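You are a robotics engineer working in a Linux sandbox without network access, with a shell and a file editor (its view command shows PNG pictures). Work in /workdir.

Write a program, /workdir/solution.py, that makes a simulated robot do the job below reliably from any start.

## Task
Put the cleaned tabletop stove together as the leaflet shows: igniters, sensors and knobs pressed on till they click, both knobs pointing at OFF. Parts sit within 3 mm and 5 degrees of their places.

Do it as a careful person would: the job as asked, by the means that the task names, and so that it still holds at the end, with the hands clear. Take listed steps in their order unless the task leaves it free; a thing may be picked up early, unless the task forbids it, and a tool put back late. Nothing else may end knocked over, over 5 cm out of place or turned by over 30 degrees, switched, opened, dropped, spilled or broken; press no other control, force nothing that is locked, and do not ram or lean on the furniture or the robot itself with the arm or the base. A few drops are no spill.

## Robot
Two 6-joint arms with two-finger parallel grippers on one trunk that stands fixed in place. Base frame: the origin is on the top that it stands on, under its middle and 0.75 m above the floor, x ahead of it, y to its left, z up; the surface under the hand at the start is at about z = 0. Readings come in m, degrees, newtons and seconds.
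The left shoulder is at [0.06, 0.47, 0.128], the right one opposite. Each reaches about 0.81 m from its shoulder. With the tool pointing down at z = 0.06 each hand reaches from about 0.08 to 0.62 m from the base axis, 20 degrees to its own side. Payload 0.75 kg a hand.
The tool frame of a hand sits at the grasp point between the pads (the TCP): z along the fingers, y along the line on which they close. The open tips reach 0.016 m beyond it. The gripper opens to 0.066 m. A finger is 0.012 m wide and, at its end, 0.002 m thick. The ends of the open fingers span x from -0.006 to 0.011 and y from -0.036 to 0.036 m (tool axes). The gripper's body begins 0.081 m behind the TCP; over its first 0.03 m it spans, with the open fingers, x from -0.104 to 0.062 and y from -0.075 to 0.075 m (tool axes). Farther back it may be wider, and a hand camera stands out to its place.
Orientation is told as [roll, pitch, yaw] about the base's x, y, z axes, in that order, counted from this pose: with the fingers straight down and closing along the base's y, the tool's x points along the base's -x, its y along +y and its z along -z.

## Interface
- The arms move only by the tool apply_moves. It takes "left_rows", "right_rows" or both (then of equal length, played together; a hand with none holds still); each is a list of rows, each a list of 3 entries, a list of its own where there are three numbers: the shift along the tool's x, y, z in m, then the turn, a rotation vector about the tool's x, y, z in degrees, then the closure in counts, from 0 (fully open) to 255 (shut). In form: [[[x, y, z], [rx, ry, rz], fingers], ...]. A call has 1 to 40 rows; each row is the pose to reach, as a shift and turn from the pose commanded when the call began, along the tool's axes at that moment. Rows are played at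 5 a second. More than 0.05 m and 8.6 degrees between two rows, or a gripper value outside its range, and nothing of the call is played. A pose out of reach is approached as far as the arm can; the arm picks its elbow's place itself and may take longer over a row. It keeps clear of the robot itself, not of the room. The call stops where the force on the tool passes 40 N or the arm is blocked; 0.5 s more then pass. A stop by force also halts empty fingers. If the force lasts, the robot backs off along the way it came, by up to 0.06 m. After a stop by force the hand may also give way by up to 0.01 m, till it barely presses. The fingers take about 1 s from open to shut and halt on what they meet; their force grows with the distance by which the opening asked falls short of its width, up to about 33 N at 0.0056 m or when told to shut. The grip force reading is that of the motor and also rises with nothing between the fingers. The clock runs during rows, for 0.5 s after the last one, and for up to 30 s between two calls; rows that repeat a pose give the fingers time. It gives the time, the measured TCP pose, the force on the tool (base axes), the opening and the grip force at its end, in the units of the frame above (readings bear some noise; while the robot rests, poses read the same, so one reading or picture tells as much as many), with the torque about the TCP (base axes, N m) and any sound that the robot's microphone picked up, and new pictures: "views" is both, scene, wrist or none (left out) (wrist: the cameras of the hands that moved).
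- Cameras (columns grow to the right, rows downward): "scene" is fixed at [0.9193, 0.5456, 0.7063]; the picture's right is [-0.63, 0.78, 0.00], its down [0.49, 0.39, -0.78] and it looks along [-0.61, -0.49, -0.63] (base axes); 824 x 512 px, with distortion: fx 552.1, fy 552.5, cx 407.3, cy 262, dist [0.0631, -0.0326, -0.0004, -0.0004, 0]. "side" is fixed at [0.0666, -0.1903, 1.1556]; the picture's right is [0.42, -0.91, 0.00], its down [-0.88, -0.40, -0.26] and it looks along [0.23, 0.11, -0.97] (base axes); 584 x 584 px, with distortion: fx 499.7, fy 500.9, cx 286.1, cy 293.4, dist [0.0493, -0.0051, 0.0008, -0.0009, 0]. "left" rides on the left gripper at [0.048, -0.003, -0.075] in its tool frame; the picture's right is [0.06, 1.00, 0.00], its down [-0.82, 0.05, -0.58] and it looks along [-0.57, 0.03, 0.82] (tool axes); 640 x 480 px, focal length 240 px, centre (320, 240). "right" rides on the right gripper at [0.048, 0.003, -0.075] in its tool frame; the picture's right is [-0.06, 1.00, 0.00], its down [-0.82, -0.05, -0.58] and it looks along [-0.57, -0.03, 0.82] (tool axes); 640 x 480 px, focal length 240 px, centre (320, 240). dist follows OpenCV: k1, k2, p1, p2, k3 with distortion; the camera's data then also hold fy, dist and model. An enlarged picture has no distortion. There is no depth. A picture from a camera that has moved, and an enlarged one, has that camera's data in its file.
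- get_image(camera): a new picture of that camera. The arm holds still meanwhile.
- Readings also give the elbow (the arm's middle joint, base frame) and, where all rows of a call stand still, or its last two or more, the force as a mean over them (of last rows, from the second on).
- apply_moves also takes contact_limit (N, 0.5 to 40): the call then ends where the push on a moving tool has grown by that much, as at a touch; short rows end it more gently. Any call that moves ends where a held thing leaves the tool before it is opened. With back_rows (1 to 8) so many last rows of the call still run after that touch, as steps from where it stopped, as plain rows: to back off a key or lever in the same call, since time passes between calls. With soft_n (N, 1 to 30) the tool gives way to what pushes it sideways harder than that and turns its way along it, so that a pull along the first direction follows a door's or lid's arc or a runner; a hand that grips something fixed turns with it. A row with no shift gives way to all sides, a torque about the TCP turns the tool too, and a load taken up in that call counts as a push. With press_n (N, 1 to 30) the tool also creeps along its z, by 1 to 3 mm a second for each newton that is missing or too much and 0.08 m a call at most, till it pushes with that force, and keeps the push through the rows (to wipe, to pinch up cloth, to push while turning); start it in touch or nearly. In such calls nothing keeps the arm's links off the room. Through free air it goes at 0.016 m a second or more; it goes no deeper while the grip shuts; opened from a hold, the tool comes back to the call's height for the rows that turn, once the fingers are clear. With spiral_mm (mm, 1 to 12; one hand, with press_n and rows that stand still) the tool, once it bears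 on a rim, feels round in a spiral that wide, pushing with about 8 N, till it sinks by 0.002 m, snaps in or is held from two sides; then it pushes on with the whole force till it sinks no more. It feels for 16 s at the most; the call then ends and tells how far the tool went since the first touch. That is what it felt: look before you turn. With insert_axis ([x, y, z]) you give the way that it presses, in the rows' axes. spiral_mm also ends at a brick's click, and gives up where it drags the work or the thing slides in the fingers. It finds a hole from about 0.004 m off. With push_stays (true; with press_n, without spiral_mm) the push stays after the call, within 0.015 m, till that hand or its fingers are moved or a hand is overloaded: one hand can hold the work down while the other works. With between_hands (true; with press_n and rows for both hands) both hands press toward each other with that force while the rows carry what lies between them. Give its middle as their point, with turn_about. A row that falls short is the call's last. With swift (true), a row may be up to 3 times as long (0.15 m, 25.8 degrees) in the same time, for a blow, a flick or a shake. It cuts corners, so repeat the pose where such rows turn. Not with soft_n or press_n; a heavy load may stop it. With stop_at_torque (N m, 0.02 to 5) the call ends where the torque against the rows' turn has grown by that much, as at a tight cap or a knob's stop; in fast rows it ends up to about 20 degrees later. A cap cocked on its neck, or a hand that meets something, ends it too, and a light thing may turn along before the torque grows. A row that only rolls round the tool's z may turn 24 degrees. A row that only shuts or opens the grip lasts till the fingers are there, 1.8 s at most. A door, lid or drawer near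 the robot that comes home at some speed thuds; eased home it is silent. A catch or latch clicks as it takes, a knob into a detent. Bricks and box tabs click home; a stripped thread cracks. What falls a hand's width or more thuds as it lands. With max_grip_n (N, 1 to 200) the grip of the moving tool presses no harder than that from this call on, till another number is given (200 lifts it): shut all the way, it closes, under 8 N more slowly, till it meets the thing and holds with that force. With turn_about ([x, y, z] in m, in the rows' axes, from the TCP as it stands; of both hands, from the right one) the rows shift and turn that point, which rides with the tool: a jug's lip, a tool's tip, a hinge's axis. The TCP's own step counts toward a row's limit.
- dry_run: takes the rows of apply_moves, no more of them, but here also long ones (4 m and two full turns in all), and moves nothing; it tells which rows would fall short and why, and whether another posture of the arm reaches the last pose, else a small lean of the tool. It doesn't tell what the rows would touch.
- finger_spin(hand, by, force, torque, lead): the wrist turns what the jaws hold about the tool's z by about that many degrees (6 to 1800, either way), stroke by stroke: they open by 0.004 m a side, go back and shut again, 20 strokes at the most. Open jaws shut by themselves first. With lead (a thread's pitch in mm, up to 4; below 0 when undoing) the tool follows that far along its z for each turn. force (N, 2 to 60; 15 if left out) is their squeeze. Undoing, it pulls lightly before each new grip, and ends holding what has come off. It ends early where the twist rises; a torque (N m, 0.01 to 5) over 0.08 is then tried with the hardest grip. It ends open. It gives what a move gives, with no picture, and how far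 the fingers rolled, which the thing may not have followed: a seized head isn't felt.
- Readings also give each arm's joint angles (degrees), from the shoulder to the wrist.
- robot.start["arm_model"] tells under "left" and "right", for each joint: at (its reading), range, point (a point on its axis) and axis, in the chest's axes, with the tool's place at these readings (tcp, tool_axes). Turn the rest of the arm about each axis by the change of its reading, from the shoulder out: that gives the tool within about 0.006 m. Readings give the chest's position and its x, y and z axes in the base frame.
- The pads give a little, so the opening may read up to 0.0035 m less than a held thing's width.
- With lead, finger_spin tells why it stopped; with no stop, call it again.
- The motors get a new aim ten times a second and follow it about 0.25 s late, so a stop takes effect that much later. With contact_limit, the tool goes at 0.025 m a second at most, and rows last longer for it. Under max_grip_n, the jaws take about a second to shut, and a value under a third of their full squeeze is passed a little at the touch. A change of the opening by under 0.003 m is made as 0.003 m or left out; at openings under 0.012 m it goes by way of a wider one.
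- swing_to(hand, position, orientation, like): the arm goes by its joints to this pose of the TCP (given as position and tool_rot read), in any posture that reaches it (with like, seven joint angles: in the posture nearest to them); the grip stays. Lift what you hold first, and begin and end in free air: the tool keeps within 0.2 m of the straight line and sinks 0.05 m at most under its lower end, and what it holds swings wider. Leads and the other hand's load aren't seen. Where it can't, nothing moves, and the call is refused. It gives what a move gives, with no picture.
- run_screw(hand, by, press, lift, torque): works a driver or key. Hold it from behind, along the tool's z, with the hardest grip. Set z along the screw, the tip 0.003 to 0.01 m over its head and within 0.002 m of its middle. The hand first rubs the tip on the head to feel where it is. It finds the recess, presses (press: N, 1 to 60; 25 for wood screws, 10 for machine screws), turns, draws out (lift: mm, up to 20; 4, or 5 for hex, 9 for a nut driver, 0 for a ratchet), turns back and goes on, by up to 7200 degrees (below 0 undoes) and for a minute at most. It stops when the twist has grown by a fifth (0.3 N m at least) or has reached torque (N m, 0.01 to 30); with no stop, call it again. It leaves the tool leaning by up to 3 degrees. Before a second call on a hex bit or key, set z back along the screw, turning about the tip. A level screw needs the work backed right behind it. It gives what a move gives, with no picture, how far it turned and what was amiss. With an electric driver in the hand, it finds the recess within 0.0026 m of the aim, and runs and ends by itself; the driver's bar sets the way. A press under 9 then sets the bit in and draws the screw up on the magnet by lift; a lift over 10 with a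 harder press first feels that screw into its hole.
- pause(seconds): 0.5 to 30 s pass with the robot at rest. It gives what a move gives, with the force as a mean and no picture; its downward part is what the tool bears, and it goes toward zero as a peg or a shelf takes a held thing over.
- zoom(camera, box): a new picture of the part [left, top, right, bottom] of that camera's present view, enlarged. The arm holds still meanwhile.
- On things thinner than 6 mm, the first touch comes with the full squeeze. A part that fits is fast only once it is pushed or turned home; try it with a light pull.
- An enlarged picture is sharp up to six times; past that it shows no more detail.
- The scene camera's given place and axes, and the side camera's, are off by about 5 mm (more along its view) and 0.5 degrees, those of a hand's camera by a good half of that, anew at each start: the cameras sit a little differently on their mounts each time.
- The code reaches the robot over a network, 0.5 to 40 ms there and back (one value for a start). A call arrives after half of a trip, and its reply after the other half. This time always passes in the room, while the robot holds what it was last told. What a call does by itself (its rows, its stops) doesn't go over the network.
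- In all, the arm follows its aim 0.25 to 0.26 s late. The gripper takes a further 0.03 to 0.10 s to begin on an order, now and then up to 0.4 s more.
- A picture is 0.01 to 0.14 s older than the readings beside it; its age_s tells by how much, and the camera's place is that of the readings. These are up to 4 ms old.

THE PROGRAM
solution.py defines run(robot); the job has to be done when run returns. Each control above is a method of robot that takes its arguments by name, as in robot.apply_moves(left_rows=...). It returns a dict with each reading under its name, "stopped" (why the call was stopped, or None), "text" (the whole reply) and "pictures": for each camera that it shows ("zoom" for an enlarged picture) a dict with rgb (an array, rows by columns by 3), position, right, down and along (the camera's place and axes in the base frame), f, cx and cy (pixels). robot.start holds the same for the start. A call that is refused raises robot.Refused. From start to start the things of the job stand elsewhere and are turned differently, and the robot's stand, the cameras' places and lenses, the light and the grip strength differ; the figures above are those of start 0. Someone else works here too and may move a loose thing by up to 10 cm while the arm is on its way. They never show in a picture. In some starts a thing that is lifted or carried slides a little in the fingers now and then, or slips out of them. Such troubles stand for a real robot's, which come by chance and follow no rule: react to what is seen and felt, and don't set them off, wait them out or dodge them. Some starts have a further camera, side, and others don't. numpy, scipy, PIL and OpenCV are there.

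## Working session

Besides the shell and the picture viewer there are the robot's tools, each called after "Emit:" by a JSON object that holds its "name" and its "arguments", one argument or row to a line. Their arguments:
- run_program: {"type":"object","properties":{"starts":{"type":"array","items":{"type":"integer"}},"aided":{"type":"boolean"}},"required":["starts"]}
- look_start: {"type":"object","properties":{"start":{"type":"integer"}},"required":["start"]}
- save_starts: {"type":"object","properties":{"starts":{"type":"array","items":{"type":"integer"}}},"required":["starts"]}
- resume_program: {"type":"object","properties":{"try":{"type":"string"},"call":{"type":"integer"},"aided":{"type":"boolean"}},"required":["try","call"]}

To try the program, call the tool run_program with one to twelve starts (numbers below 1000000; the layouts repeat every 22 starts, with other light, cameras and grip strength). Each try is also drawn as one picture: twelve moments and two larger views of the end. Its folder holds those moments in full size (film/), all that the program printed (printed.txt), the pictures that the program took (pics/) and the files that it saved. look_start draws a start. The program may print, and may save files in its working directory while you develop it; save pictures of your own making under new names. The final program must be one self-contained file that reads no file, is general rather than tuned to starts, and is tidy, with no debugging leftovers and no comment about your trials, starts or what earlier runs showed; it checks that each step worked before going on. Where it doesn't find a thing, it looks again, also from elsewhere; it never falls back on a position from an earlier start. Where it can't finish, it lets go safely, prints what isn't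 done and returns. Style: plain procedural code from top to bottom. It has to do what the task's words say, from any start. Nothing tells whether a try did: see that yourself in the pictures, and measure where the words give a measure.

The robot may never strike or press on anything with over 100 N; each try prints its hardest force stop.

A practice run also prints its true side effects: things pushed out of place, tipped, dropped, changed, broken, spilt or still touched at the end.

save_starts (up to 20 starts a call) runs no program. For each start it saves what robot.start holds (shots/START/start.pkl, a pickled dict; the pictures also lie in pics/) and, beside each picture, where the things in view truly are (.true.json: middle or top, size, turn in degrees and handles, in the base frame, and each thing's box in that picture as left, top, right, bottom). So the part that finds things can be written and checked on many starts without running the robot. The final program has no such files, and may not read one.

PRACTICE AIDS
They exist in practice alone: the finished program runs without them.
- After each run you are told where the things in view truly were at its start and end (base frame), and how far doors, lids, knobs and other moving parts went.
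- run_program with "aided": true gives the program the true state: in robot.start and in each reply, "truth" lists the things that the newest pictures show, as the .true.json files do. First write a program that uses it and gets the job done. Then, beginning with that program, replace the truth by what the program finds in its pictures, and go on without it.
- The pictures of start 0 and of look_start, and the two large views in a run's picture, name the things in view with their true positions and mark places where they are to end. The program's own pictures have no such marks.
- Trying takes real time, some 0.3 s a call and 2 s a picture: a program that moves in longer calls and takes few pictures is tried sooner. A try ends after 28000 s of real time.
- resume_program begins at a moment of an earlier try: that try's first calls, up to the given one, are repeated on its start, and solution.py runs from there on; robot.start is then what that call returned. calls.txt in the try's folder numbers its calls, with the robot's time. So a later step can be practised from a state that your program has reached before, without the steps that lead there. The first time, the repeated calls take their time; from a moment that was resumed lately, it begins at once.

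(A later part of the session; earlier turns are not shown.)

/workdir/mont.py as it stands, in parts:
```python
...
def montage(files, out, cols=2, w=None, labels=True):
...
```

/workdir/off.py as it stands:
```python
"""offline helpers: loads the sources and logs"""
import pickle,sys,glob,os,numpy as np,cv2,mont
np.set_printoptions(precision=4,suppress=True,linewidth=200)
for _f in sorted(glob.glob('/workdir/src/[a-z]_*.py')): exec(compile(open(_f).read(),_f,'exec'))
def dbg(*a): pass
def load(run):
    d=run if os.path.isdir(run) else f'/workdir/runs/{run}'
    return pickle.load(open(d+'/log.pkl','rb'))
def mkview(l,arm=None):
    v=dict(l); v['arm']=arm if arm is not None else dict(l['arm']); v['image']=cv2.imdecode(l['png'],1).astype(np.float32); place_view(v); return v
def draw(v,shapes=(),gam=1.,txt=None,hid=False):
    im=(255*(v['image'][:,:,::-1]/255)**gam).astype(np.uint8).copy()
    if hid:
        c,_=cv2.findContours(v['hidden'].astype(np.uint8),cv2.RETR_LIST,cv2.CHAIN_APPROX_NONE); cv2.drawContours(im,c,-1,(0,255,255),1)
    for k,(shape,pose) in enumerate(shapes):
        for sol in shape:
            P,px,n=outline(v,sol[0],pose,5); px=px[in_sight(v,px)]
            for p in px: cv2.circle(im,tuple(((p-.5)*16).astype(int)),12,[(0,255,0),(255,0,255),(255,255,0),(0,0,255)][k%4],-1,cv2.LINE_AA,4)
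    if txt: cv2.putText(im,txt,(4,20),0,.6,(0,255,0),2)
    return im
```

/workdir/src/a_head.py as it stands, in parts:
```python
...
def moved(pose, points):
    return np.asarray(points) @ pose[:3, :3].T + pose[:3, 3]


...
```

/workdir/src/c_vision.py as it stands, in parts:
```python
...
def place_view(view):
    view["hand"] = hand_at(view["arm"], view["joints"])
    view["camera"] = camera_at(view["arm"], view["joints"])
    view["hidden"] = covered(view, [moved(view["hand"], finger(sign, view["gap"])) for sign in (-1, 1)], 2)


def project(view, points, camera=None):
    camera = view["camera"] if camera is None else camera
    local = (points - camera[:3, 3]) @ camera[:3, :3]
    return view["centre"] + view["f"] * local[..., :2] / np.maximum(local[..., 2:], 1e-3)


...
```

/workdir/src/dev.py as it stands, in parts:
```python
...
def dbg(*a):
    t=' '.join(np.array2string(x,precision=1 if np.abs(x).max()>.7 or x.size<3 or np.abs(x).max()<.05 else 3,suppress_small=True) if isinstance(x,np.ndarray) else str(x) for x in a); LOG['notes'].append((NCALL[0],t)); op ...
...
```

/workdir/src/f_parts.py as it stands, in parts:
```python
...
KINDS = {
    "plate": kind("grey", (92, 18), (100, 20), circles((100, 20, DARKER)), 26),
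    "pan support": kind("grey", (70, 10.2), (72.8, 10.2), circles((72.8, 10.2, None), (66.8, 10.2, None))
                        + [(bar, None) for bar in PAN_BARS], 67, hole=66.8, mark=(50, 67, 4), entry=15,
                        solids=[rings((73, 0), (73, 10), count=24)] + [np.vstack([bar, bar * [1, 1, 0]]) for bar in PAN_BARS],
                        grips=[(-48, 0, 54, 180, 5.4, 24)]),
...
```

View /workdir/tmp/a.png

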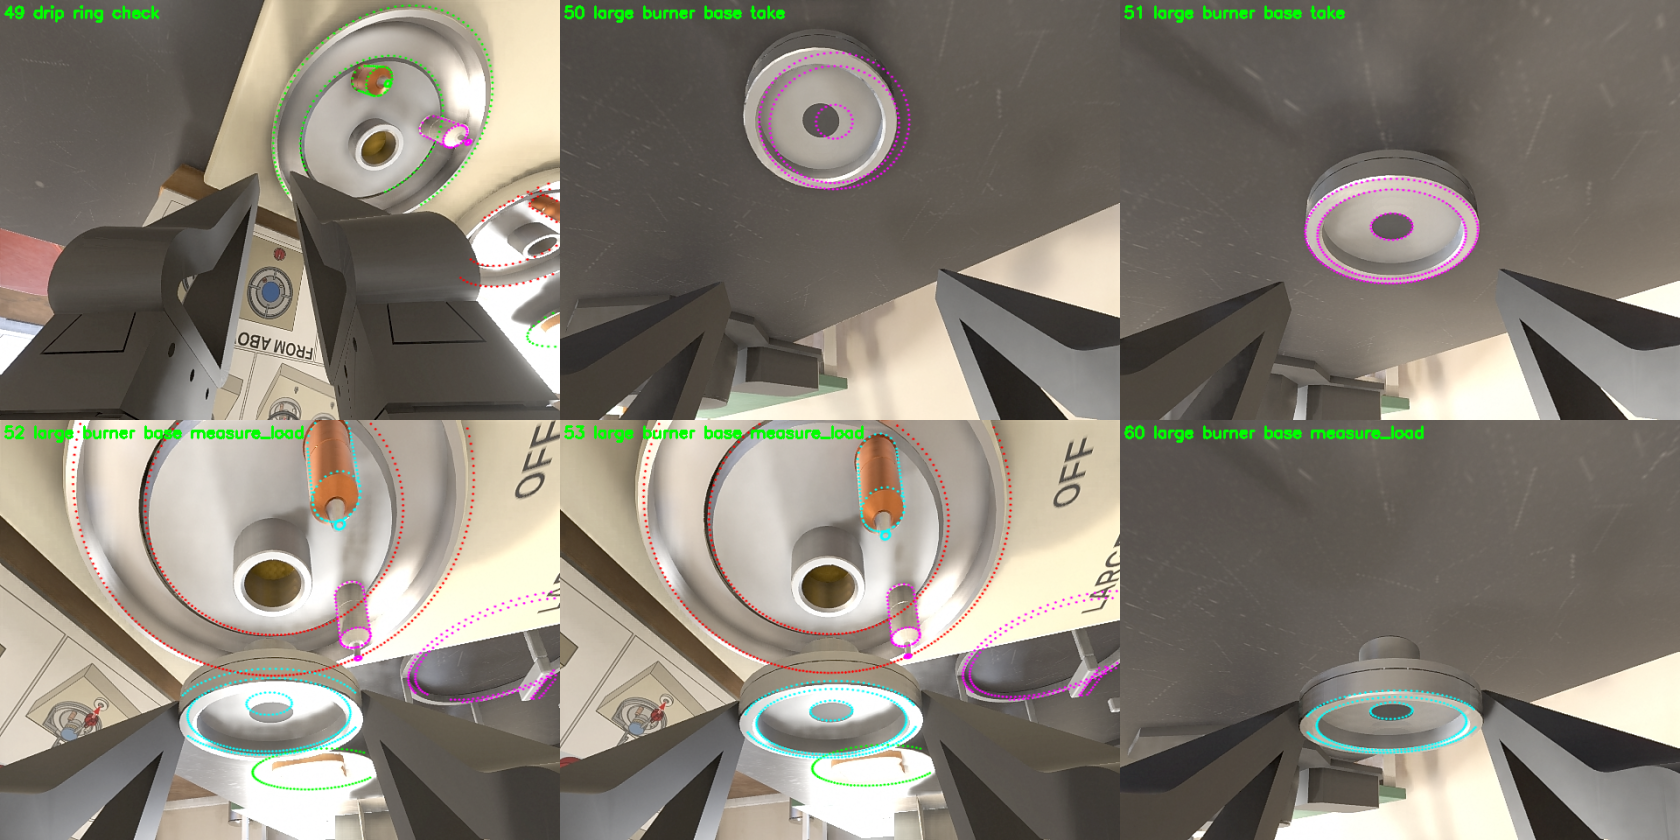

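```bash
cd /workdir && cat > tmp/st.py <<'E'
import sys,glob,re,numpy as np,collections
def nums(s): return [float(x) for x in re.findall(r'-?\d+\.?\d*(?:e-?\d+)?',s)]
R=[]
for d in sorted(sum((glob.glob('/workdir/runs/%s*'%a) for a in sys.argv[1].split(',')),[])):
    cur=None
    for l in open(d+'/dbg.txt'):
        c,t=l.split(' ',1)
        m=re.match(r'== (.*) (left|right) (\S+) pitch (\S+)',t)
        if m: cur=dict(run=d.split('/')[-1].replace('_start','/'),call=c,name=m[1],arm=m[2],cost=float(m[3]),pitch=int(m[4]),rests=[],hand=[],check=[],pressed=[],tr=[]); R.append(cur)
        elif cur:
            for k,p in(('rests','rests'),('hand','in hand'),('check','check'),('pressed','pressed')):
                if t.startswith(p): cur[k].append(nums(t)+(['snap' in t] if k=='pressed' else []))
            if t.startswith('TROUBLE'): cur['tr'].append(t[8:60].strip())
by=collections.defaultdict(list)
for r in R:
    if r['check']: by[r['name'].replace('large ','').replace('small ','')].append(r)
for k,v in by.items():
    h=np.array([r['hand'][0][1] for r in v]); z=np.array([r['rests'][-1][2] for r in v]); c=np.array([r['check'][-1][1] for r in v]); o=np.array([np.hypot(*r['check'][-1][2:4]) for r in v])
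    print('%-13s n%d retries %d | hand share %.2f min %.2f | rest z %.1f±%.1f [%.1f %.1f] | check %.2f min %.2f off %.1f max %.1f'%(k,len(v),sum(len(r['rests'])>1 for r in v),h.mean(),h.min(),z.mean(),z.std(),z.min(),z.max(),c.mean(),c.min(),o.mean(),o.max()),'| press %.0f max %.0f, again %d'%(np.mean([r['pressed'][0][0] for r in v]),max(r['pressed'][0][0] for r in v),sum(len(r['pressed'])>1 for r in v)) if v[0]['pressed'] else '')
for r in R:
    if len(r['rests'])>1 or len(r['check'])>1 or len(r['pressed'])>1 or any('short' not in t and 'moved' not in t for t in r['tr']):
        print(r['run'],r['call'],r['name'],r['arm'][0],r['pitch'],'rests',[round(x[2],1) for x in r['rests']],'hand',[(int(h[0]),h[1])+tuple(round(x,1) for x in (h[3],h[5],h[7])) for h in r['hand'][:1]],[(int(c[0]),c[1],round(np.hypot(*c[2:4]),1)) for c in r['check']] if len(r['check'])>1 else '',len(r['pressed']) or '',*r['tr'])
print(sorted(collections.Counter(r['pitch'] for r in R if r['check']).items()))
E
python3 tmp/st.py 020
```

```text
flame sensor  n21 retries 1 | hand share 0.79 min 0.70 | rest z 2.2±0.8 [0.3 3.9] | check 0.77 min 0.72 off 0.5 max 1.5 | press 19 max 25, again 0
igniter       n20 retries 4 | hand share 0.73 min 0.61 | rest z 2.9±0.8 [1.9 5.2] | check 0.81 min 0.63 off 0.5 max 1.8 | press 17 max 30, again 1
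drip ring     n20 retries 0 | hand share 0.76 min 0.53 | rest z -0.8±1.5 [-3.7 1.9] | check 0.81 min 0.69 off 0.8 max 1.2 
burner base   n18 retries 4 | hand share 0.76 min 0.47 | rest z -0.9±1.3 [-3.7 0.6] | check 0.87 min 0.75 off 0.6 max 1.4 
flame ring    n18 retries 0 | hand share 0.72 min 0.51 | rest z -0.4±0.8 [-1.5 2.2] | check 0.80 min 0.59 off 0.8 max 1.5 
burner cap    n18 retries 0 | hand share 0.96 min 0.90 | rest z -0.3±0.5 [-1.4 0.6] | check 0.97 min 0.88 off 1.1 max 1.7 
pan support   n18 retries 0 | hand share 0.74 min 0.40 | rest z -1.1±1.3 [-5.2 0.7] | check 0.77 min 0.67 off 1.2 max 2.3 
bezel         n16 retries 0 | hand share 0.89 min 0.74 | rest z -0.3±0.7 [-1.1 1.0] | check 0.96 min 0.88 off 0.8 max 1.4 
knob          n16 retries 1 | hand share 0.91 min 0.87 | rest z 1.2±0.3 [0.6 2.0] | check 0.90 min 0.88 off 0.6 max 1.2 | press 21 max 24, again 0
020/1 234 large burner base l -16 rests [11.7, 11.8, 11.8, 12.2, 12.0, -3.7] hand [(52, 0.52, -2.3, 4.6, -0.2)]  
020/11 52 flame sensor r -16 rests [9.4, 1.7] hand [(25, 0.88, -0.2, 0.9, -0.2)]  1
020/13 213 large burner base l -30 rests [12.9, 12.7, 12.6, 12.7, 12.7, -3.2] hand [(50, 0.6, -2.0, 4.2, 0.2)]  
020/2 290 large flame ring l -16 rests [] hand []   large flame ring stopped in row 13 (left hand): the
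020/3 111 igniter r -8 rests [9.3, 1.9] hand [(34, 0.66, -1.2, 3.7, 0.1)]  1
020/3 149 igniter r -8 rests [5.2] hand [(39, 0.68, 1.2, -3.1, -2.1)]  2
020/3 245 large burner base l -30 rests [12.4, 12.5, 12.7, 13.1, 12.8, -2.6] hand [(51, 0.53, -1.9, 5.0, 0.3)]  
020/3 590 knob r -8 rests [10.5, 10.8, 10.8, 0.6] hand [(99, 0.92, -3.1, 0.7, 0.0)]  1
020/5 143 igniter l -30 rests [11.8, 2.4] hand [(42, 0.69, 1.3, -2.7, -3.8)]  1
020/5 181 igniter r 0 rests [10.2, 9.7, 2.1] hand [(47, 0.69, -0.1, 1.3, -0.5)]  1
020/6 109 igniter r -8 rests [9.5, 9.7, 10.1, 2.4] hand [(34, 0.76, -0.5, 0.6, -0.4)]  1
020/7 221 large burner base l -23 rests [11.9, -2.5] hand [(50, 0.61, -2.2, 4.9, 0.0)]  
020/9 217 large burner base r -36 rests [13.1, 13.3, 13.4, 13.6, 13.5, 14.1, 13.6, 13.8, -1.4] hand [(52, 0.6, -5.6, 6.2, -0.2)]   large burner base it would not go in
[(-36, 5), (-30, 6), (-23, 10), (-16, 22), (-8, 20), (0, 88), (8, 12), (16, 2)]
```

```bash
cd /workdir && cat > tmp/ih.py <<'E'
import sys; sys.path.insert(0,'/workdir')
from off import *
ims=[]
for a in sys.argv[1:]:
    r,s,i=a.split('/'); L=load('%s_start%s'%(r,s)); l=L['views'][int(i)]; v=mkview(l); P=v['hand']@l['arm']['in_hand']; part=KINDS[l['load']]
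    nx=next((x for x in L['views'][int(i)+1:] if x['arm']['name']==l['arm']['name']),l); Q=v['hand']@nx['arm']['in_hand']
    px=project(v,moved(P,part['solids'][0])); c=px.mean(0); h=int(np.ptp(px,axis=0).max()*.62)+8; k=460/(2*h)
    w=dict(v); M=np.array([[k,0,k*(h-c[0]+.5)-.5],[0,k,k*(h-c[1]+.5)-.5]]); w.update(image=cv2.warpAffine(v['image'],M,(460,460),flags=cv2.INTER_CUBIC).clip(0,255),f=v['f']*k,centre=(v['centre']-c+h)*k); place_view(w)
    ims.append(draw(w,[(part['shape'],P),(part['shape'],Q)],1,a))
mont.montage(ims,'tmp/a.png',4,460)
E
python3 tmp/ih.py 020/1/52 020/13/50 020/3/51 020/7/50 020/3/34 020/3/39 020/3/99 020/5/42
```

```text
(no output)
```

View /workdir/tmp/a.png

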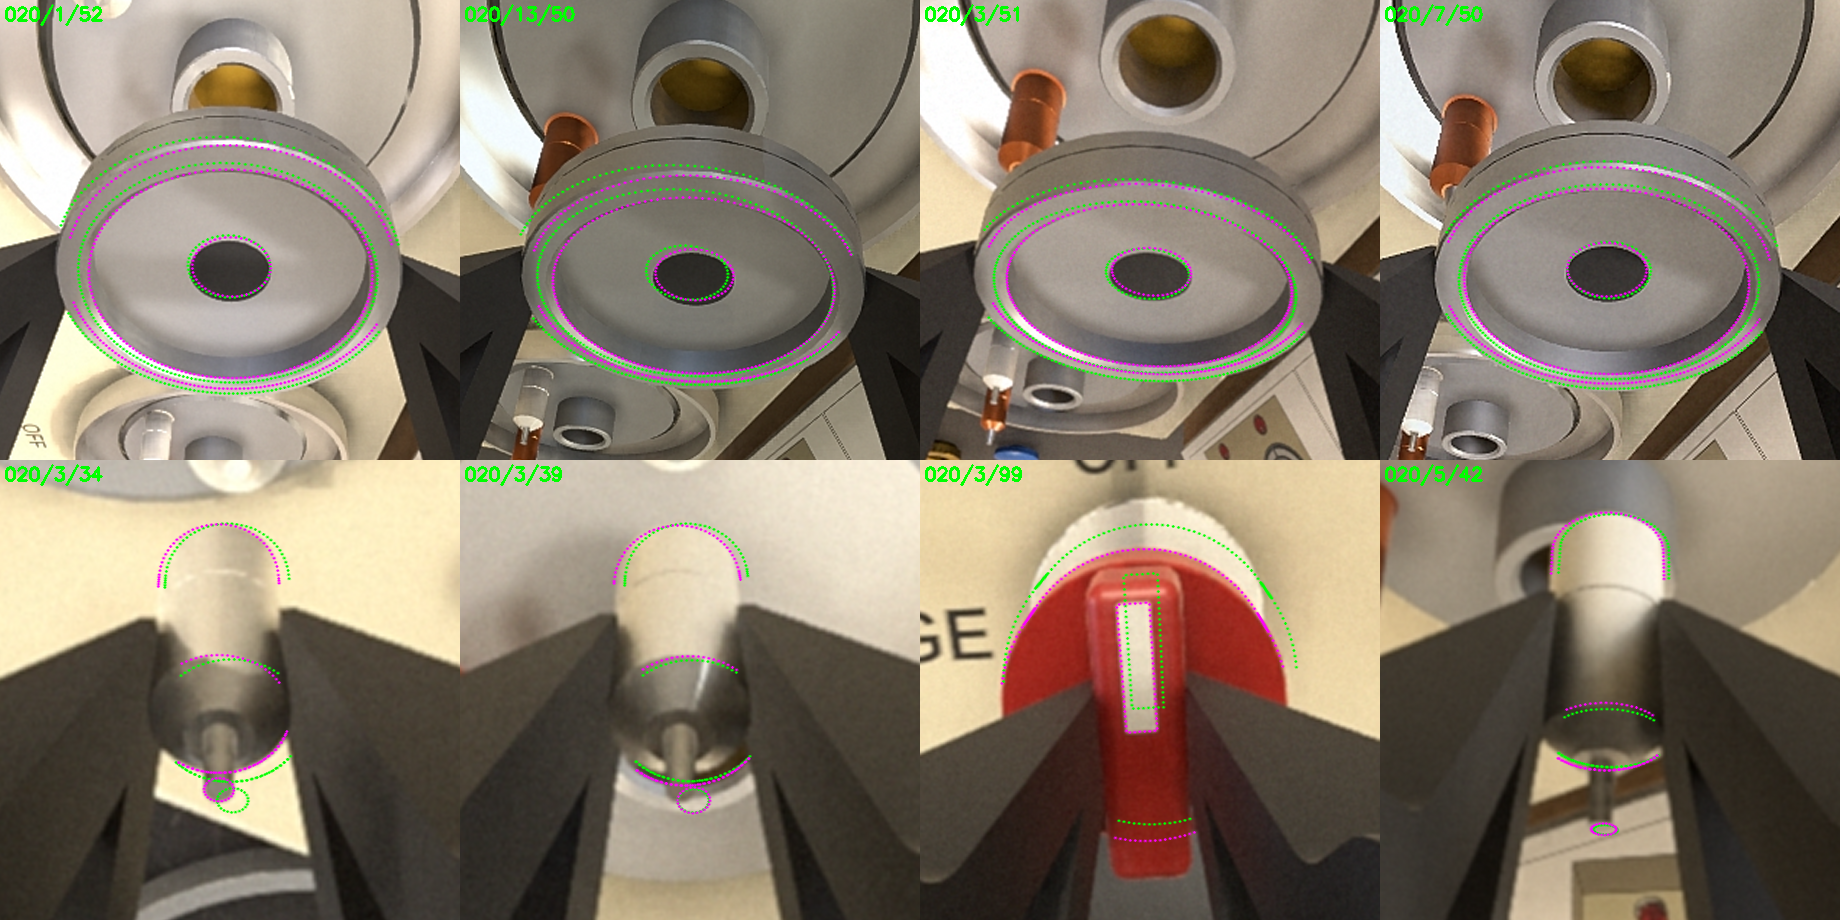

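```bash
cd /workdir && wc -l src/*.py && cat src/a_head.py src/b_arm.py
```

```text
   91 src/a_head.py
  192 src/b_arm.py
  171 src/c_vision.py
   76 src/d_stove.py
   39 src/dev.py
   62 src/e_calibrate.py
   19 src/exp1.py
   37 src/exp2.py
   26 src/exp3.py
   18 src/exp4.py
   18 src/exp5.py
  108 src/f_parts.py
  160 src/g_room.py
  226 src/h_work.py
 1243 total
"""Puts the tabletop stove together, in the order of its leaflet.

Each arm first calibrates itself and its hand camera on the bare stove. The parts are then found on the
table and fitted one by one: looked at, gripped, measured in the hand, lowered or pressed home, and checked.
Lengths are in metres and angles in radians; a pose is a 4 x 4 matrix in the base frame.
"""
import itertools

import cv2
import numpy as np
from scipy.ndimage import gaussian_filter1d
from scipy.optimize import lsq_linear
from scipy.spatial.transform import Rotation

MM = 0.001
DEG = np.pi / 180
UP = np.array([0.0, 0.0, 1.0])


class Trouble(Exception):
    """A step did not work out."""


# ---------------------------------------------------------------- poses

def pose_of(position=(0, 0, 0), turn=(0, 0, 0)):
    pose = np.eye(4)
    pose[:3, :3] = cv2.Rodrigues(np.array(turn, float))[0]
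    pose[:3, 3] = position
    return pose


def spin(angle):
    return pose_of(turn=(0, 0, angle))


def raised(pose, height):
    return pose_of(height * UP) @ pose


def inverse(pose):
    return np.linalg.inv(pose)


def moved(pose, points):
    return np.asarray(points) @ pose[:3, :3].T + pose[:3, 3]


def turn_of(pose):
    return Rotation.from_matrix(pose[:3, :3]).as_rotvec()


def yaw_of(pose):
    return np.arctan2(pose[1, 0], pose[0, 0])


def tilt_of(pose):
    return np.arccos(np.clip(pose[2, 2], -1, 1))


def wrapped(angle, period=2 * np.pi):
    return (angle + period / 2) % period - period / 2


def heading(angle):
    return np.array([np.cos(angle), np.sin(angle), 0.0])


def unit(vectors):
    return vectors / (np.linalg.norm(vectors, axis=-1, keepdims=True) + 1e-12)


def hand_pose(position, yaw=0.0, pitch=0.0, roll=0.0):
    """A pose of the hand, with the angles counted from fingers straight down."""
    return pose_of(position) @ spin(yaw) @ pose_of(turn=(0, pitch, 0)) @ pose_of(turn=(roll, 0, 0)) @ FINGERS_DOWN


def best_fit(residuals, spread, start=None, rounds=4):
    """The parameters that make the residuals small, given their prior spread around zero; outliers count little."""
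    spread = np.asarray(spread, float)
    x = np.zeros(len(spread)) if start is None else start / spread
    for _ in range(rounds):
        error = residuals(x * spread)
        slope = np.array([(residuals((x + step) * spread) - error) / 1e-3 for step in 1e-3 * np.eye(len(x))]).T
        for _ in range(3):
            weighted = slope.T / (1 + error ** 2)
            step = -np.linalg.solve(weighted @ slope + np.eye(len(x)), weighted @ error + x)
            x, error = x + step, error + slope @ step
    return x * spread


# ---------------------------------------------------------------- the arms

FINGERS_DOWN = np.diag([-1.0, 1.0, -1.0, 1.0])
UPPER_ARM = np.array([0.0595, 0.0, 0.3])
FOREARM = 0.3
WRIST_TO_TCP = 0.1997
TCP_TO_TIPS = pose_of((4 * MM, 0, 16.5 * MM))  # A hand's pose is that of the point between its fingers' ends.
FULL_GAP = 0.0659
STIFFNESS = np.array([200.0, 240.0, 230.0, 80.0, 150.0, 40.0])  # N m per radian, shoulder to wrist


def new_arm(robot, name):
    side = 1 if name == "left" else -1
    picture = robot.start["pictures"][name]
    arm = dict(robot=robot, name=name, side=side, shoulder=np.array([0.06, 0.47 * side, 0.128]),
               offsets=np.zeros(6), closure=0, load=None, sounds="")
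    take_readings(arm, robot.start)
    arm["told_mount"] = arm["mount"] = inverse(tcp_pose(arm, arm["joints"])) @ camera_pose(picture)
    arm["aim"] = arm["joints"]
    return arm


def tcp_pose(arm, q):
    upper = pose_of(arm["shoulder"]) @ spin(q[0]) @ pose_of(turn=(0, q[1], 0))
    wrist = upper @ pose_of(UPPER_ARM, (0, q[2], 0)) @ pose_of(FOREARM * UP, (0, 0, q[3]))
    return wrist @ pose_of(turn=(0, q[4], 0)) @ pose_of(WRIST_TO_TCP * UP, (0, 0, q[5]))


def tcp_joints(arm, tcp):
    wrist = tcp[:3, 3] - WRIST_TO_TCP * tcp[:3, 2] - arm["shoulder"]
    upper, kink = np.linalg.norm(UPPER_ARM), np.arctan2(UPPER_ARM[0], UPPER_ARM[2])
    bend = np.arccos(np.clip((wrist @ wrist - upper ** 2 - FOREARM ** 2) / (2 * upper * FOREARM), -1, 1))
    waist = np.arctan2(wrist[1], wrist[0])
    lean = np.arctan2(np.hypot(*wrist[:2]), wrist[2]) - np.arctan2(FOREARM * np.sin(bend), upper + FOREARM * np.cos(bend))
    rest = (spin(waist) @ pose_of(turn=(0, lean + bend, 0))).T @ tcp
    return np.array([waist, lean - kink, bend + kink, np.arctan2(rest[1, 2], rest[0, 2]),
                     np.arccos(np.clip(rest[2, 2], -1, 1)), np.arctan2(rest[2, 1], -rest[2, 0])])


def hand_at(arm, q=None):
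    """Where the hand truly is at these joint readings."""
    return tcp_pose(arm, (arm["joints"] if q is None else q) + arm["offsets"]) @ TCP_TO_TIPS


def joints_for(arm, hand):
    return tcp_joints(arm, hand @ inverse(TCP_TO_TIPS)) - arm["offsets"]


def wrist_of(hand):
    return moved(hand, -TCP_TO_TIPS[:3, 3] - WRIST_TO_TCP * UP)


def reachable(arm, hand):
    """Whether the joints allow this pose, with the wrist ahead of the trunk and the fingers off the arm's foot."""
    q = joints_for(arm, hand) / DEG
    wrist = wrist_of(hand)
    return bool(-95 < q[1] < 64 and 36 < q[2] < 165 and abs(q[3]) < 80 and 22 < q[4] < 120 and abs(q[5]) < 168
                and wrist[0] + 0.235 * arm["side"] * wrist[1] > 0.18)


def take_readings(arm, reply):
    name = arm["name"]
    roll, pitch, yaw = np.array(reply[name + "_tool_rot"]) * DEG
    arm["joints"] = tcp_joints(arm, hand_pose(reply[name + "_position"], yaw, pitch, roll))
    arm["gap"] = reply[name + "_finger_gap"]
    arm["push"] = reply[name + "_contact_force"][2]
    arm["sounds"] += str(reply.get("heard") or "")
    arm["reply"] = reply  #dbg


def joint_lag(arm, q):
    """How far the joints rest from their aim under their own weight, and by how much friction widens that."""
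    out = np.hypot(*(wrist_of(hand_at(arm, q)) - arm["shoulder"])[:2])
    sag = np.array([0, 2.8 * out - 0.3, 0.55, 0, 0, 0])
    friction = np.array([0.14, max(1.9 * out - 0.25, 0.15), 0.45, 0.2, 0.22, 0.2])
    return sag * DEG, friction * DEG


def order(arm, control, **arguments):
    """Calls one of the robot's controls, and raises Trouble if it is refused, is stopped or falls short."""
    try:
        reply = getattr(arm["robot"], control)(**arguments)
    except arm["robot"].Refused as refusal:
        raise Trouble(str(refusal))
    take_readings(arm, reply)
    if reply["stopped"] or "out of reach" in reply["text"]:
        arm["aim"] = arm["joints"]
        raise Trouble(reply["stopped"] or "the arm fell short")


def play(arm, aims):
    """Sends the joints through these aims, one a row."""
    poses = [tcp_pose(arm, arm["aim"])]
    for before, aim in zip([arm["aim"]] + aims, aims):
        step = inverse(poses[-1]) @ tcp_pose(arm, aim)
        count = 1 + int(max(np.linalg.norm(step[:3, 3]) / 0.042, np.linalg.norm(turn_of(step)) / (7.5 * DEG)))
        poses += [tcp_pose(arm, before + (aim - before) * (k + 1) / count) for k in range(count)]
    for first in range(0, len(poses) - 1, 40):
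        steps = [inverse(poses[first]) @ pose for pose in poses[first + 1:first + 41]]
        rows = [[step[:3, 3].tolist(), (turn_of(step) / DEG).tolist(), arm["closure"]] for step in steps]
        order(arm, "apply_moves", **{arm["name"] + "_rows": rows}, views="none")
    arm["aim"] = aims[-1]


def follow(arm, hands, rest=1):
    """Moves the hand along these poses, aiming past them by the lag to expect."""
    aims, last = [], arm["joints"]
    for hand in hands:
        q = joints_for(arm, hand)
        sag, friction = joint_lag(arm, q)
        aims.append(q - sag + friction * np.tanh((q - last) / (0.1 * DEG)))
        last = q
    play(arm, aims + aims[-1:] * rest)


def step_down(arm, goal, point):
    """Brings a point of the hand slowly to its place at a lower pose.

    Shoulder, elbow and wrist only turn on the way they turn in a descent, so that their friction keeps its sign.
    """
    def miss(q):
        hand = hand_at(arm, q)
        return np.r_[(moved(goal, point) - moved(hand, point)) / (0.2, 0.2, 0.6) / MM, turn_of(goal @ inverse(hand)) / DEG]

    q = arm["joints"]
    slope = np.array([miss(q) - miss(q + step) for step in 1e-5 * np.eye(6)]).T / 1e-5
    step = lsq_linear(slope, miss(q), ([-1, 0, 0, 0, -1, -1], [1, 1, 1, 1e-9, 0, 1]), "bvls").x
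    start = np.where([0, 1, 1, 0, 1, 0], arm["aim"], q + joint_lag(arm, q)[1] * np.tanh(step / (0.04 * DEG)))
    count = 2 + int(max(moved(hand_at(arm), point)[2] - moved(goal, point)[2], 0) / (3 * MM))
    play(arm, [start + step * min((k + 1) / count, 1) for k in range(count + 1)])


def lower(arm, goal, point=(0, 0, 0)):
    """Lowers the hand to a pose in ever shorter steps."""
    for _ in range(9):
        height = moved(hand_at(arm), point)[2] - moved(goal, point)[2]
        if height < 1 * MM:
            break
        step_down(arm, raised(goal, max(0.5 * height - 1.5 * MM, 0)), point)
    dbg('lowered',_,(moved(hand_at(arm), point) - moved(goal, point))/MM,turn_of(hand_at(arm) @ inverse(goal))/DEG)  #dbg


def lead_for(arm, point, force):
    """By how much the joints' aim has to lead for a point of the hand to push straight down with this force."""
    heights = [moved(hand_at(arm, arm["joints"] + step), point)[2] for step in 1e-4 * np.eye(7, 6)]
    return -force * (np.array(heights[:6]) - heights[6]) / 1e-4 / STIFFNESS


def relax(arm):
    """Takes the aim back to where the arm is, so that it pushes on nothing."""
    play(arm, [arm["joints"] - joint_lag(arm, arm["joints"])[0]] * 2)


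def set_fingers(arm, gap):
    arm["closure"] = int(np.clip(255 * (1 - gap / FULL_GAP), 0, 255))
    play(arm, [arm["aim"]] * 2)


def swing(arm, hand):
    """Moves through free air to a pose given outright, after which the arm's aim is known exactly."""
    q = joints_for(arm, hand)
    aim = q - joint_lag(arm, q)[0]
    tcp = tcp_pose(arm, aim)
    angles = Rotation.from_matrix((tcp @ FINGERS_DOWN)[:3, :3]).as_euler("xyz", degrees=True)
    like = np.insert(aim / DEG * [-arm["side"], 1, 1, -arm["side"], 1, -arm["side"]], 2, 0)
    order(arm, "swing_to", hand=arm["name"], position=tcp[:3, 3].tolist(), orientation=angles.tolist(), like=like.tolist())
    arm["aim"] = aim


def polar(arm, hand):
    """The wrist's distance and bearing from the shoulder, the hand's height, and its angles from that bearing."""
    wrist = wrist_of(hand) - arm["shoulder"]
    bearing = np.arctan2(wrist[1], wrist[0])
    roll, pitch, yaw = Rotation.from_matrix((hand @ FINGERS_DOWN)[:3, :3]).as_euler("xyz")
    return np.array([np.hypot(*wrist[:2]), bearing, hand[2, 3], wrapped(yaw - bearing), pitch, roll])


def from_polar(arm, place):
    out, bearing, height, yaw, pitch, roll = place
    hand = hand_pose((0, 0, 0), bearing + yaw, pitch, roll)
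    hand[:3, 3] = arm["shoulder"] + out * heading(bearing) - wrist_of(hand)
    hand[2, 3] = height
    return hand


def arc(arm, start, end, pace=0.03):
    """Poses from start to end, round the shoulder, about a pace apart."""
    a, b = polar(arm, start), polar(arm, end)
    count = 1 + int(np.linalg.norm((b - a) * [1, 0.45, 1, 0.28, 0.28, 0.28]) / pace)
    return [from_polar(arm, a + (b - a) * (k + 1) / count) for k in range(count)]
```

```bash
cd /workdir && cat src/c_vision.py src/d_stove.py
```

```text
# ---------------------------------------------------------------- pictures and outlines

WHOLE, NEARER = (0, 0, 640, 480), (120, 0, 520, 300)
FOCAL = 240.3
BRIGHTER, DARKER, WARMER, LESS_RED = (0.33, 0.33, 0.33), (-0.33, -0.33, -0.33), (0.8, 0.5, -0.7), (-1, 0.3, 0.9)


def rings(*profile, at=(0, 0), count=72):
    """Points on level circles, each given as (radius, height) in mm."""
    angles = np.arange(count) * 2 * np.pi / count
    return MM * np.vstack([np.c_[at[0] + r * np.cos(angles), at[1] + r * np.sin(angles), np.full(count, z)]
                           for r, z in profile])


def block(xs, ys, zs):
    """The corners of a box, given in mm."""
    return MM * np.array(list(itertools.product(xs, ys, zs)), float)


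def finger(sign, gap):
    """The corners of one finger in the hand's frame."""
    corners = np.vstack([block((-5.2, 5.2), (0, 1.4), (0,)), block((-30, 24), (5.5, 29), (-68,))])
    return (corners + [0, gap / 2, 0]) * [1, sign, 1]


def camera_pose(picture):
    pose = pose_of(picture["position"])
    pose[:3, :3] = Rotation.from_matrix(np.array([picture["right"], picture["down"], picture["along"]]).T).as_matrix()
    return pose


def camera_at(arm, q):
    return tcp_pose(arm, q + arm["offsets"]) @ arm["mount"]


def look(arm, box=WHOLE):
    """A picture of the hand's camera, with where that camera truly is and what the fingers hide in it."""
    robot, name = arm["robot"], arm["name"]
    reply = robot.get_image(camera=name) if box == WHOLE else robot.zoom(camera=name, box=list(box))
    picture = next(iter(reply["pictures"].values()))
    view = dict(arm=arm, image=picture["rgb"].astype(np.float32), f=picture["f"], gap=arm["gap"],
                centre=np.array([picture["cx"], picture["cy"]]),
                joints=tcp_joints(arm, camera_pose(picture) @ inverse(arm["told_mount"])))
    place_view(view)
    return view


def place_view(view):
    view["hand"] = hand_at(view["arm"], view["joints"])
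    view["camera"] = camera_at(view["arm"], view["joints"])
    view["hidden"] = covered(view, [moved(view["hand"], finger(sign, view["gap"])) for sign in (-1, 1)], 2)


def project(view, points, camera=None):
    camera = view["camera"] if camera is None else camera
    local = (points - camera[:3, 3]) @ camera[:3, :3]
    return view["centre"] + view["f"] * local[..., :2] / np.maximum(local[..., 2:], 1e-3)


def covered(view, solids, margin):
    """The pixels that convex solids cover, widened by a margin in pixels of the whole picture."""
    mask = np.zeros(view["image"].shape[:2], np.uint8)
    for solid in solids:
        hull = cv2.convexHull(np.clip(project(view, solid), -9999, 9999).astype(np.int32))
        cv2.fillConvexPoly(mask, hull, 1)
        cv2.polylines(mask, [hull], True, 1, 1 + int(2 * margin * view["f"] / FOCAL))
    return mask > 0


def in_sight(view, pixels):
    rows, columns = view["hidden"].shape
    inside = (pixels > 3).all(-1) & (pixels < [columns - 3, rows - 3]).all(-1)
    spots = np.where(inside[..., None], pixels, 0).astype(int)
    return inside & ~view["hidden"][spots[..., 1], spots[..., 0]]


def outline(view, solid, pose, spacing=4):
    """Points along the outline of a convex solid, in its own frame, with their pixels and outward normals."""
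    rays = moved(pose, solid) - view["camera"][:3, 3]
    flat = rays[:, :2] / np.maximum(-rays[:, 2:], 5 * MM)
    corners = solid[cv2.convexHull(flat.astype(np.float32), returnPoints=False)[:, 0]]
    corners = np.vstack([corners, corners[:1]])
    along = np.r_[0, np.cumsum(np.linalg.norm(np.diff(corners, axis=0), axis=1))]
    count = np.clip(along[-1] * view["f"] / np.linalg.norm(rays.mean(0)) / spacing, 24, 200)
    steps = (np.arange(int(count)) + 0.5) * along[-1] / int(count)
    points, ahead = (np.stack([np.interp(s, along, c) for c in corners.T], 1) for s in (steps, steps + 1e-5))
    pixels = project(view, moved(pose, points))
    return points, pixels, unit(project(view, moved(pose, ahead)) - pixels)[:, ::-1] * [-1, 1]


def sample(image, pixels):
    pixels = (pixels - 0.5).astype(np.float32)
    return cv2.remap(image, pixels[..., 0], pixels[..., 1], cv2.INTER_LINEAR, borderMode=cv2.BORDER_REPLICATE)


def find_edges(view, pixels, normals, reach, change):
    """How far along each normal the nearest strong edge lies, and whether there is one.

    change weighs the colours by how they grow outward across the edge; with None, any change counts.
    """
    steps = np.arange(-reach - 3, reach + 3.01, 0.5)
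    lines = pixels[:, None] + steps[:, None] * normals[:, None]
    across = (normals[:, ::-1] * [1, -1])[:, None]
    colours = sum(sample(view["image"], lines + k * across) for k in (-1, 0, 1)) / 3
    slope = 2 * gaussian_filter1d(colours, 2, axis=1, order=1)[:, 6:-6]
    strength = np.linalg.norm(slope, axis=2) / np.sqrt(3) if change is None else slope @ np.array(change)
    steps = steps[6:-6]
    best = np.argmax(strength * np.exp(-0.5 * (steps / reach) ** 2), axis=1)
    inner = np.clip(best, 1, len(steps) - 2)
    a, b, c = (strength[np.arange(len(best)), inner + k] for k in (-1, 0, 1))
    shift = steps[inner] + 0.25 * np.clip((a - c) / np.minimum(a - 2 * b + c, -1e-6), -2, 2)
    return shift, (best == inner) & (b > 2.5)


def match_edges(view, shape, pose, reach):
    """For a shape, a list of (solid, change): its outline points, the edges found for them, the normals,
    and how many points should have been found."""
    found, shown, total = [(np.zeros((0, 3)), np.zeros((0, 2)), np.zeros((0, 2)))], 0, 0
    for solid, change in shape:
        points, pixels, normals = outline(view, solid, pose)
        seen = in_sight(view, pixels)
        shown, total = shown + seen.sum(), total + len(seen)
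        if seen.any():
            shift, ok = find_edges(view, pixels[seen], normals[seen], np.clip(np.ptp(pixels, axis=0).max() / 3, 2, reach), change)
            found.append((points[seen][ok], (pixels[seen] + shift[:, None] * normals[seen])[ok], normals[seen][ok]))
    return tuple(np.concatenate(column) for column in zip(*found)) + (max(shown, min(0.6 * total, 80)),)


def misfit(view, match, pose, camera=None):
    return ((project(view, moved(pose, match[0]), camera) - match[1]) * match[2]).sum(1)


def fit_shape(view, shape, guess, spread, slack, start=None):
    """Fits a shape's outlines to edges up to slack away; spread tells how far it may shift and turn on its own axes.

    Returns the pose and the share of the outline that then lies on an edge.
    """
    scale = view["f"] / np.linalg.norm(moved(guess, shape[0][0].mean(0)) - view["camera"][:3, 3])
    near = max(1, 0.35 * MM * scale)
    x = np.zeros(6) if start is None else start
    for reach in np.geomspace(max(slack * scale, 3 * near), 2 * near, 5):
        match = match_edges(view, shape, guess @ pose_of(x[:3], x[3:]), reach)
        x = best_fit(lambda y: misfit(view, match, guess @ pose_of(y[:3], y[3:])) / (reach / 4), spread, x, 2)
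    pose = guess @ pose_of(x[:3], x[3:])
    return pose, (np.abs(misfit(view, match, pose)) < near).sum() / match[3]


def top_view(view, corner, size, height, grain):
    """The picture laid on a level plane, with x down the rows and y along them, and where it shows that plane."""
    x, y = (corner[k] + grain * np.arange(int(size[k] / grain)) for k in (0, 1))
    pixels = project(view, np.stack(np.broadcast_arrays(x[:, None], y[None, :], height), -1))
    return sample(view["image"], pixels), in_sight(view, pixels)


def edge_field(image, seen, floor=2.0):
    """The edges of a picture as complex numbers of twice their angle, near one in size where they are clear."""
    smooth = cv2.GaussianBlur(image, (0, 0), 1.0)
    slope = (cv2.Sobel(smooth, -1, 0, 1) + 1j * cv2.Sobel(smooth, -1, 1, 0)) / 8
    return (slope ** 2).mean(2) / ((np.abs(slope) ** 2).mean(2) + floor ** 2) * seen


def circle_score(field, radius):
    """For each pixel, how much of a circle of this radius round it runs along edges."""
    steps = np.arange(-int(radius) - 3, int(radius) + 4)
    offset = steps[:, None] + 1j * steps[None, :]
    weight = np.exp(-0.5 * (np.abs(offset) - radius) ** 2)
    kernel = weight / weight.sum() * np.exp(2j * np.angle(offset))
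    return sum(cv2.filter2D(part(field).astype(np.float32), -1, part(kernel).astype(np.float32),
                            borderType=cv2.BORDER_CONSTANT) for part in (np.real, np.imag))


# ---------------------------------------------------------------- the stove

# The stove's frame lies on its top, midway between the burners, with x from the knobs to the burners.
STOVE_TOP = 57.7 * MM
BURNER_Y = 92.0
VALVE_X = -118.0
PIN = (-25.8, 28.1)
PLATE_TOP = 4.8


def stove_shape():
    corners = block((-143.2, 83.8), (-181, 181), (-46, -4))
    ball = unit(np.array(list(itertools.product((-1, -0.4, 0, 0.4, 1), repeat=3))))
    shape = [((corners[:, None] + 4 * MM * ball).reshape(-1, 3), DARKER)]
    for y in (BURNER_Y, -BURNER_Y):
        shape += [(rings((45.85, 0), (45.85, 3.8), (44.85, PLATE_TOP), at=(0, y)), WARMER),
                  (rings((6.8, PLATE_TOP), at=(PIN[0], y - PIN[1])), LESS_RED),
                  (rings((6.8, PLATE_TOP), at=(PIN[0], y + PIN[1])), DARKER),
                  (rings((11.6, 21.5), at=(0, y)), BRIGHTER),
                  (rings((8, 0), (8, 6.8), (7, 7.8), at=(VALVE_X, y)), WARMER)]
    return shape


def stove_solids():
    """The stove and the leaflet's stand behind it, whose leaning board is told as steps."""
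    solids = [block((-147, 88), (-185, 185), (-58, 0)), block((108, 335), (-215, 215), (-58, -28))]
    solids += [block((x, x + 16), (-215, 215), (2.14 * (x - 135), 2.14 * (x - 120))) for x in range(112, 260, 16)]
    for y in (BURNER_Y, -BURNER_Y):
        solids += [rings((15, 0), (15, 22), at=(0, y), count=12), rings((8, 0), (8, 20), at=(VALVE_X, y), count=12)]
        solids += [rings((3, 0), (3, 15), at=(PIN[0], y + side * PIN[1]), count=8) for side in (-1, 1)]
    return solids


STOVE_SHAPE, STOVE_SOLIDS = stove_shape(), stove_solids()


def stove_guesses(view):
    """Likely poses of the bare stove in a picture: two dark plates on a bright top, the burners' distance apart."""
    corner, grain = np.array([0.15, -0.5]), 3 * MM
    image, seen = top_view(view, corner, (0.55, 0.9), STOVE_TOP + PLATE_TOP * MM, grain)
    warmth = (image @ np.array(WARMER, np.float32)) * seen
    steps = np.arange(-24, 25)
    distance = np.hypot(steps[:, None], steps[None, :]) * grain
    inner, outer = (cv2.filter2D(warmth, -1, zone / zone.sum()) for zone in
                    (distance < 0.04, (distance > 0.05) & (distance < 0.066)))
    score = cv2.GaussianBlur((outer - inner) * (1 + circle_score(edge_field(image, seen), 0.046 / grain)), (0, 0), 1)
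    peaks = np.argwhere((score == cv2.dilate(score, np.ones((15, 15)))) & (score > 0) & seen)
    peaks = sorted(peaks, key=lambda peak: -score[tuple(peak)])[:8]
    guesses = []
    for a, b in itertools.permutations(peaks, 2):
        across = (a - b) * grain
        if abs(np.hypot(*across) - 2 * BURNER_Y * MM) < 0.03 and across[1] > abs(across[0]):
            guesses.append(pose_of((*(corner + (a + b) / 2 * grain), STOVE_TOP), (0, 0, np.arctan2(-across[0], across[1]))))
    return guesses[:4]


def locate_stove(view, guesses):
    """The pose of the stove as this picture shows it, however the camera is tilted, and how well it fits."""
    leans = [(0, 0), (3, 0), (-3, 0), (0, 3), (0, -3)]
    fits = [fit_shape(view, STOVE_SHAPE, guess, [0.02] * 3 + [0.08] * 3, 0.018, np.array([0, 0, 0, a, b, 0]) * DEG)
            for guess in guesses for a, b in leans]
    return max(fits, key=lambda fit: fit[1], default=(None, 0))


def viewing_pose(arm, target, distance, roll=0.0, lean=0.0, sideways=0.0):
    """A pose that shows the target above the fingertips, leaning outward by as much as the reach calls for, if any."""
    towards = np.asarray(target) - arm["shoulder"]
    bearing = np.arctan2(towards[1], towards[0])
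    for extra in sorted(np.arange(-40, 61, 4) * DEG, key=abs):
        hand = hand_pose(target, bearing, -lean - extra, sideways) @ spin(-roll)
        hand = hand @ pose_of((0.15 * distance - 0.044, 0, 0.0915 - distance))
        if reachable(arm, hand):
            return hand
    return None
```

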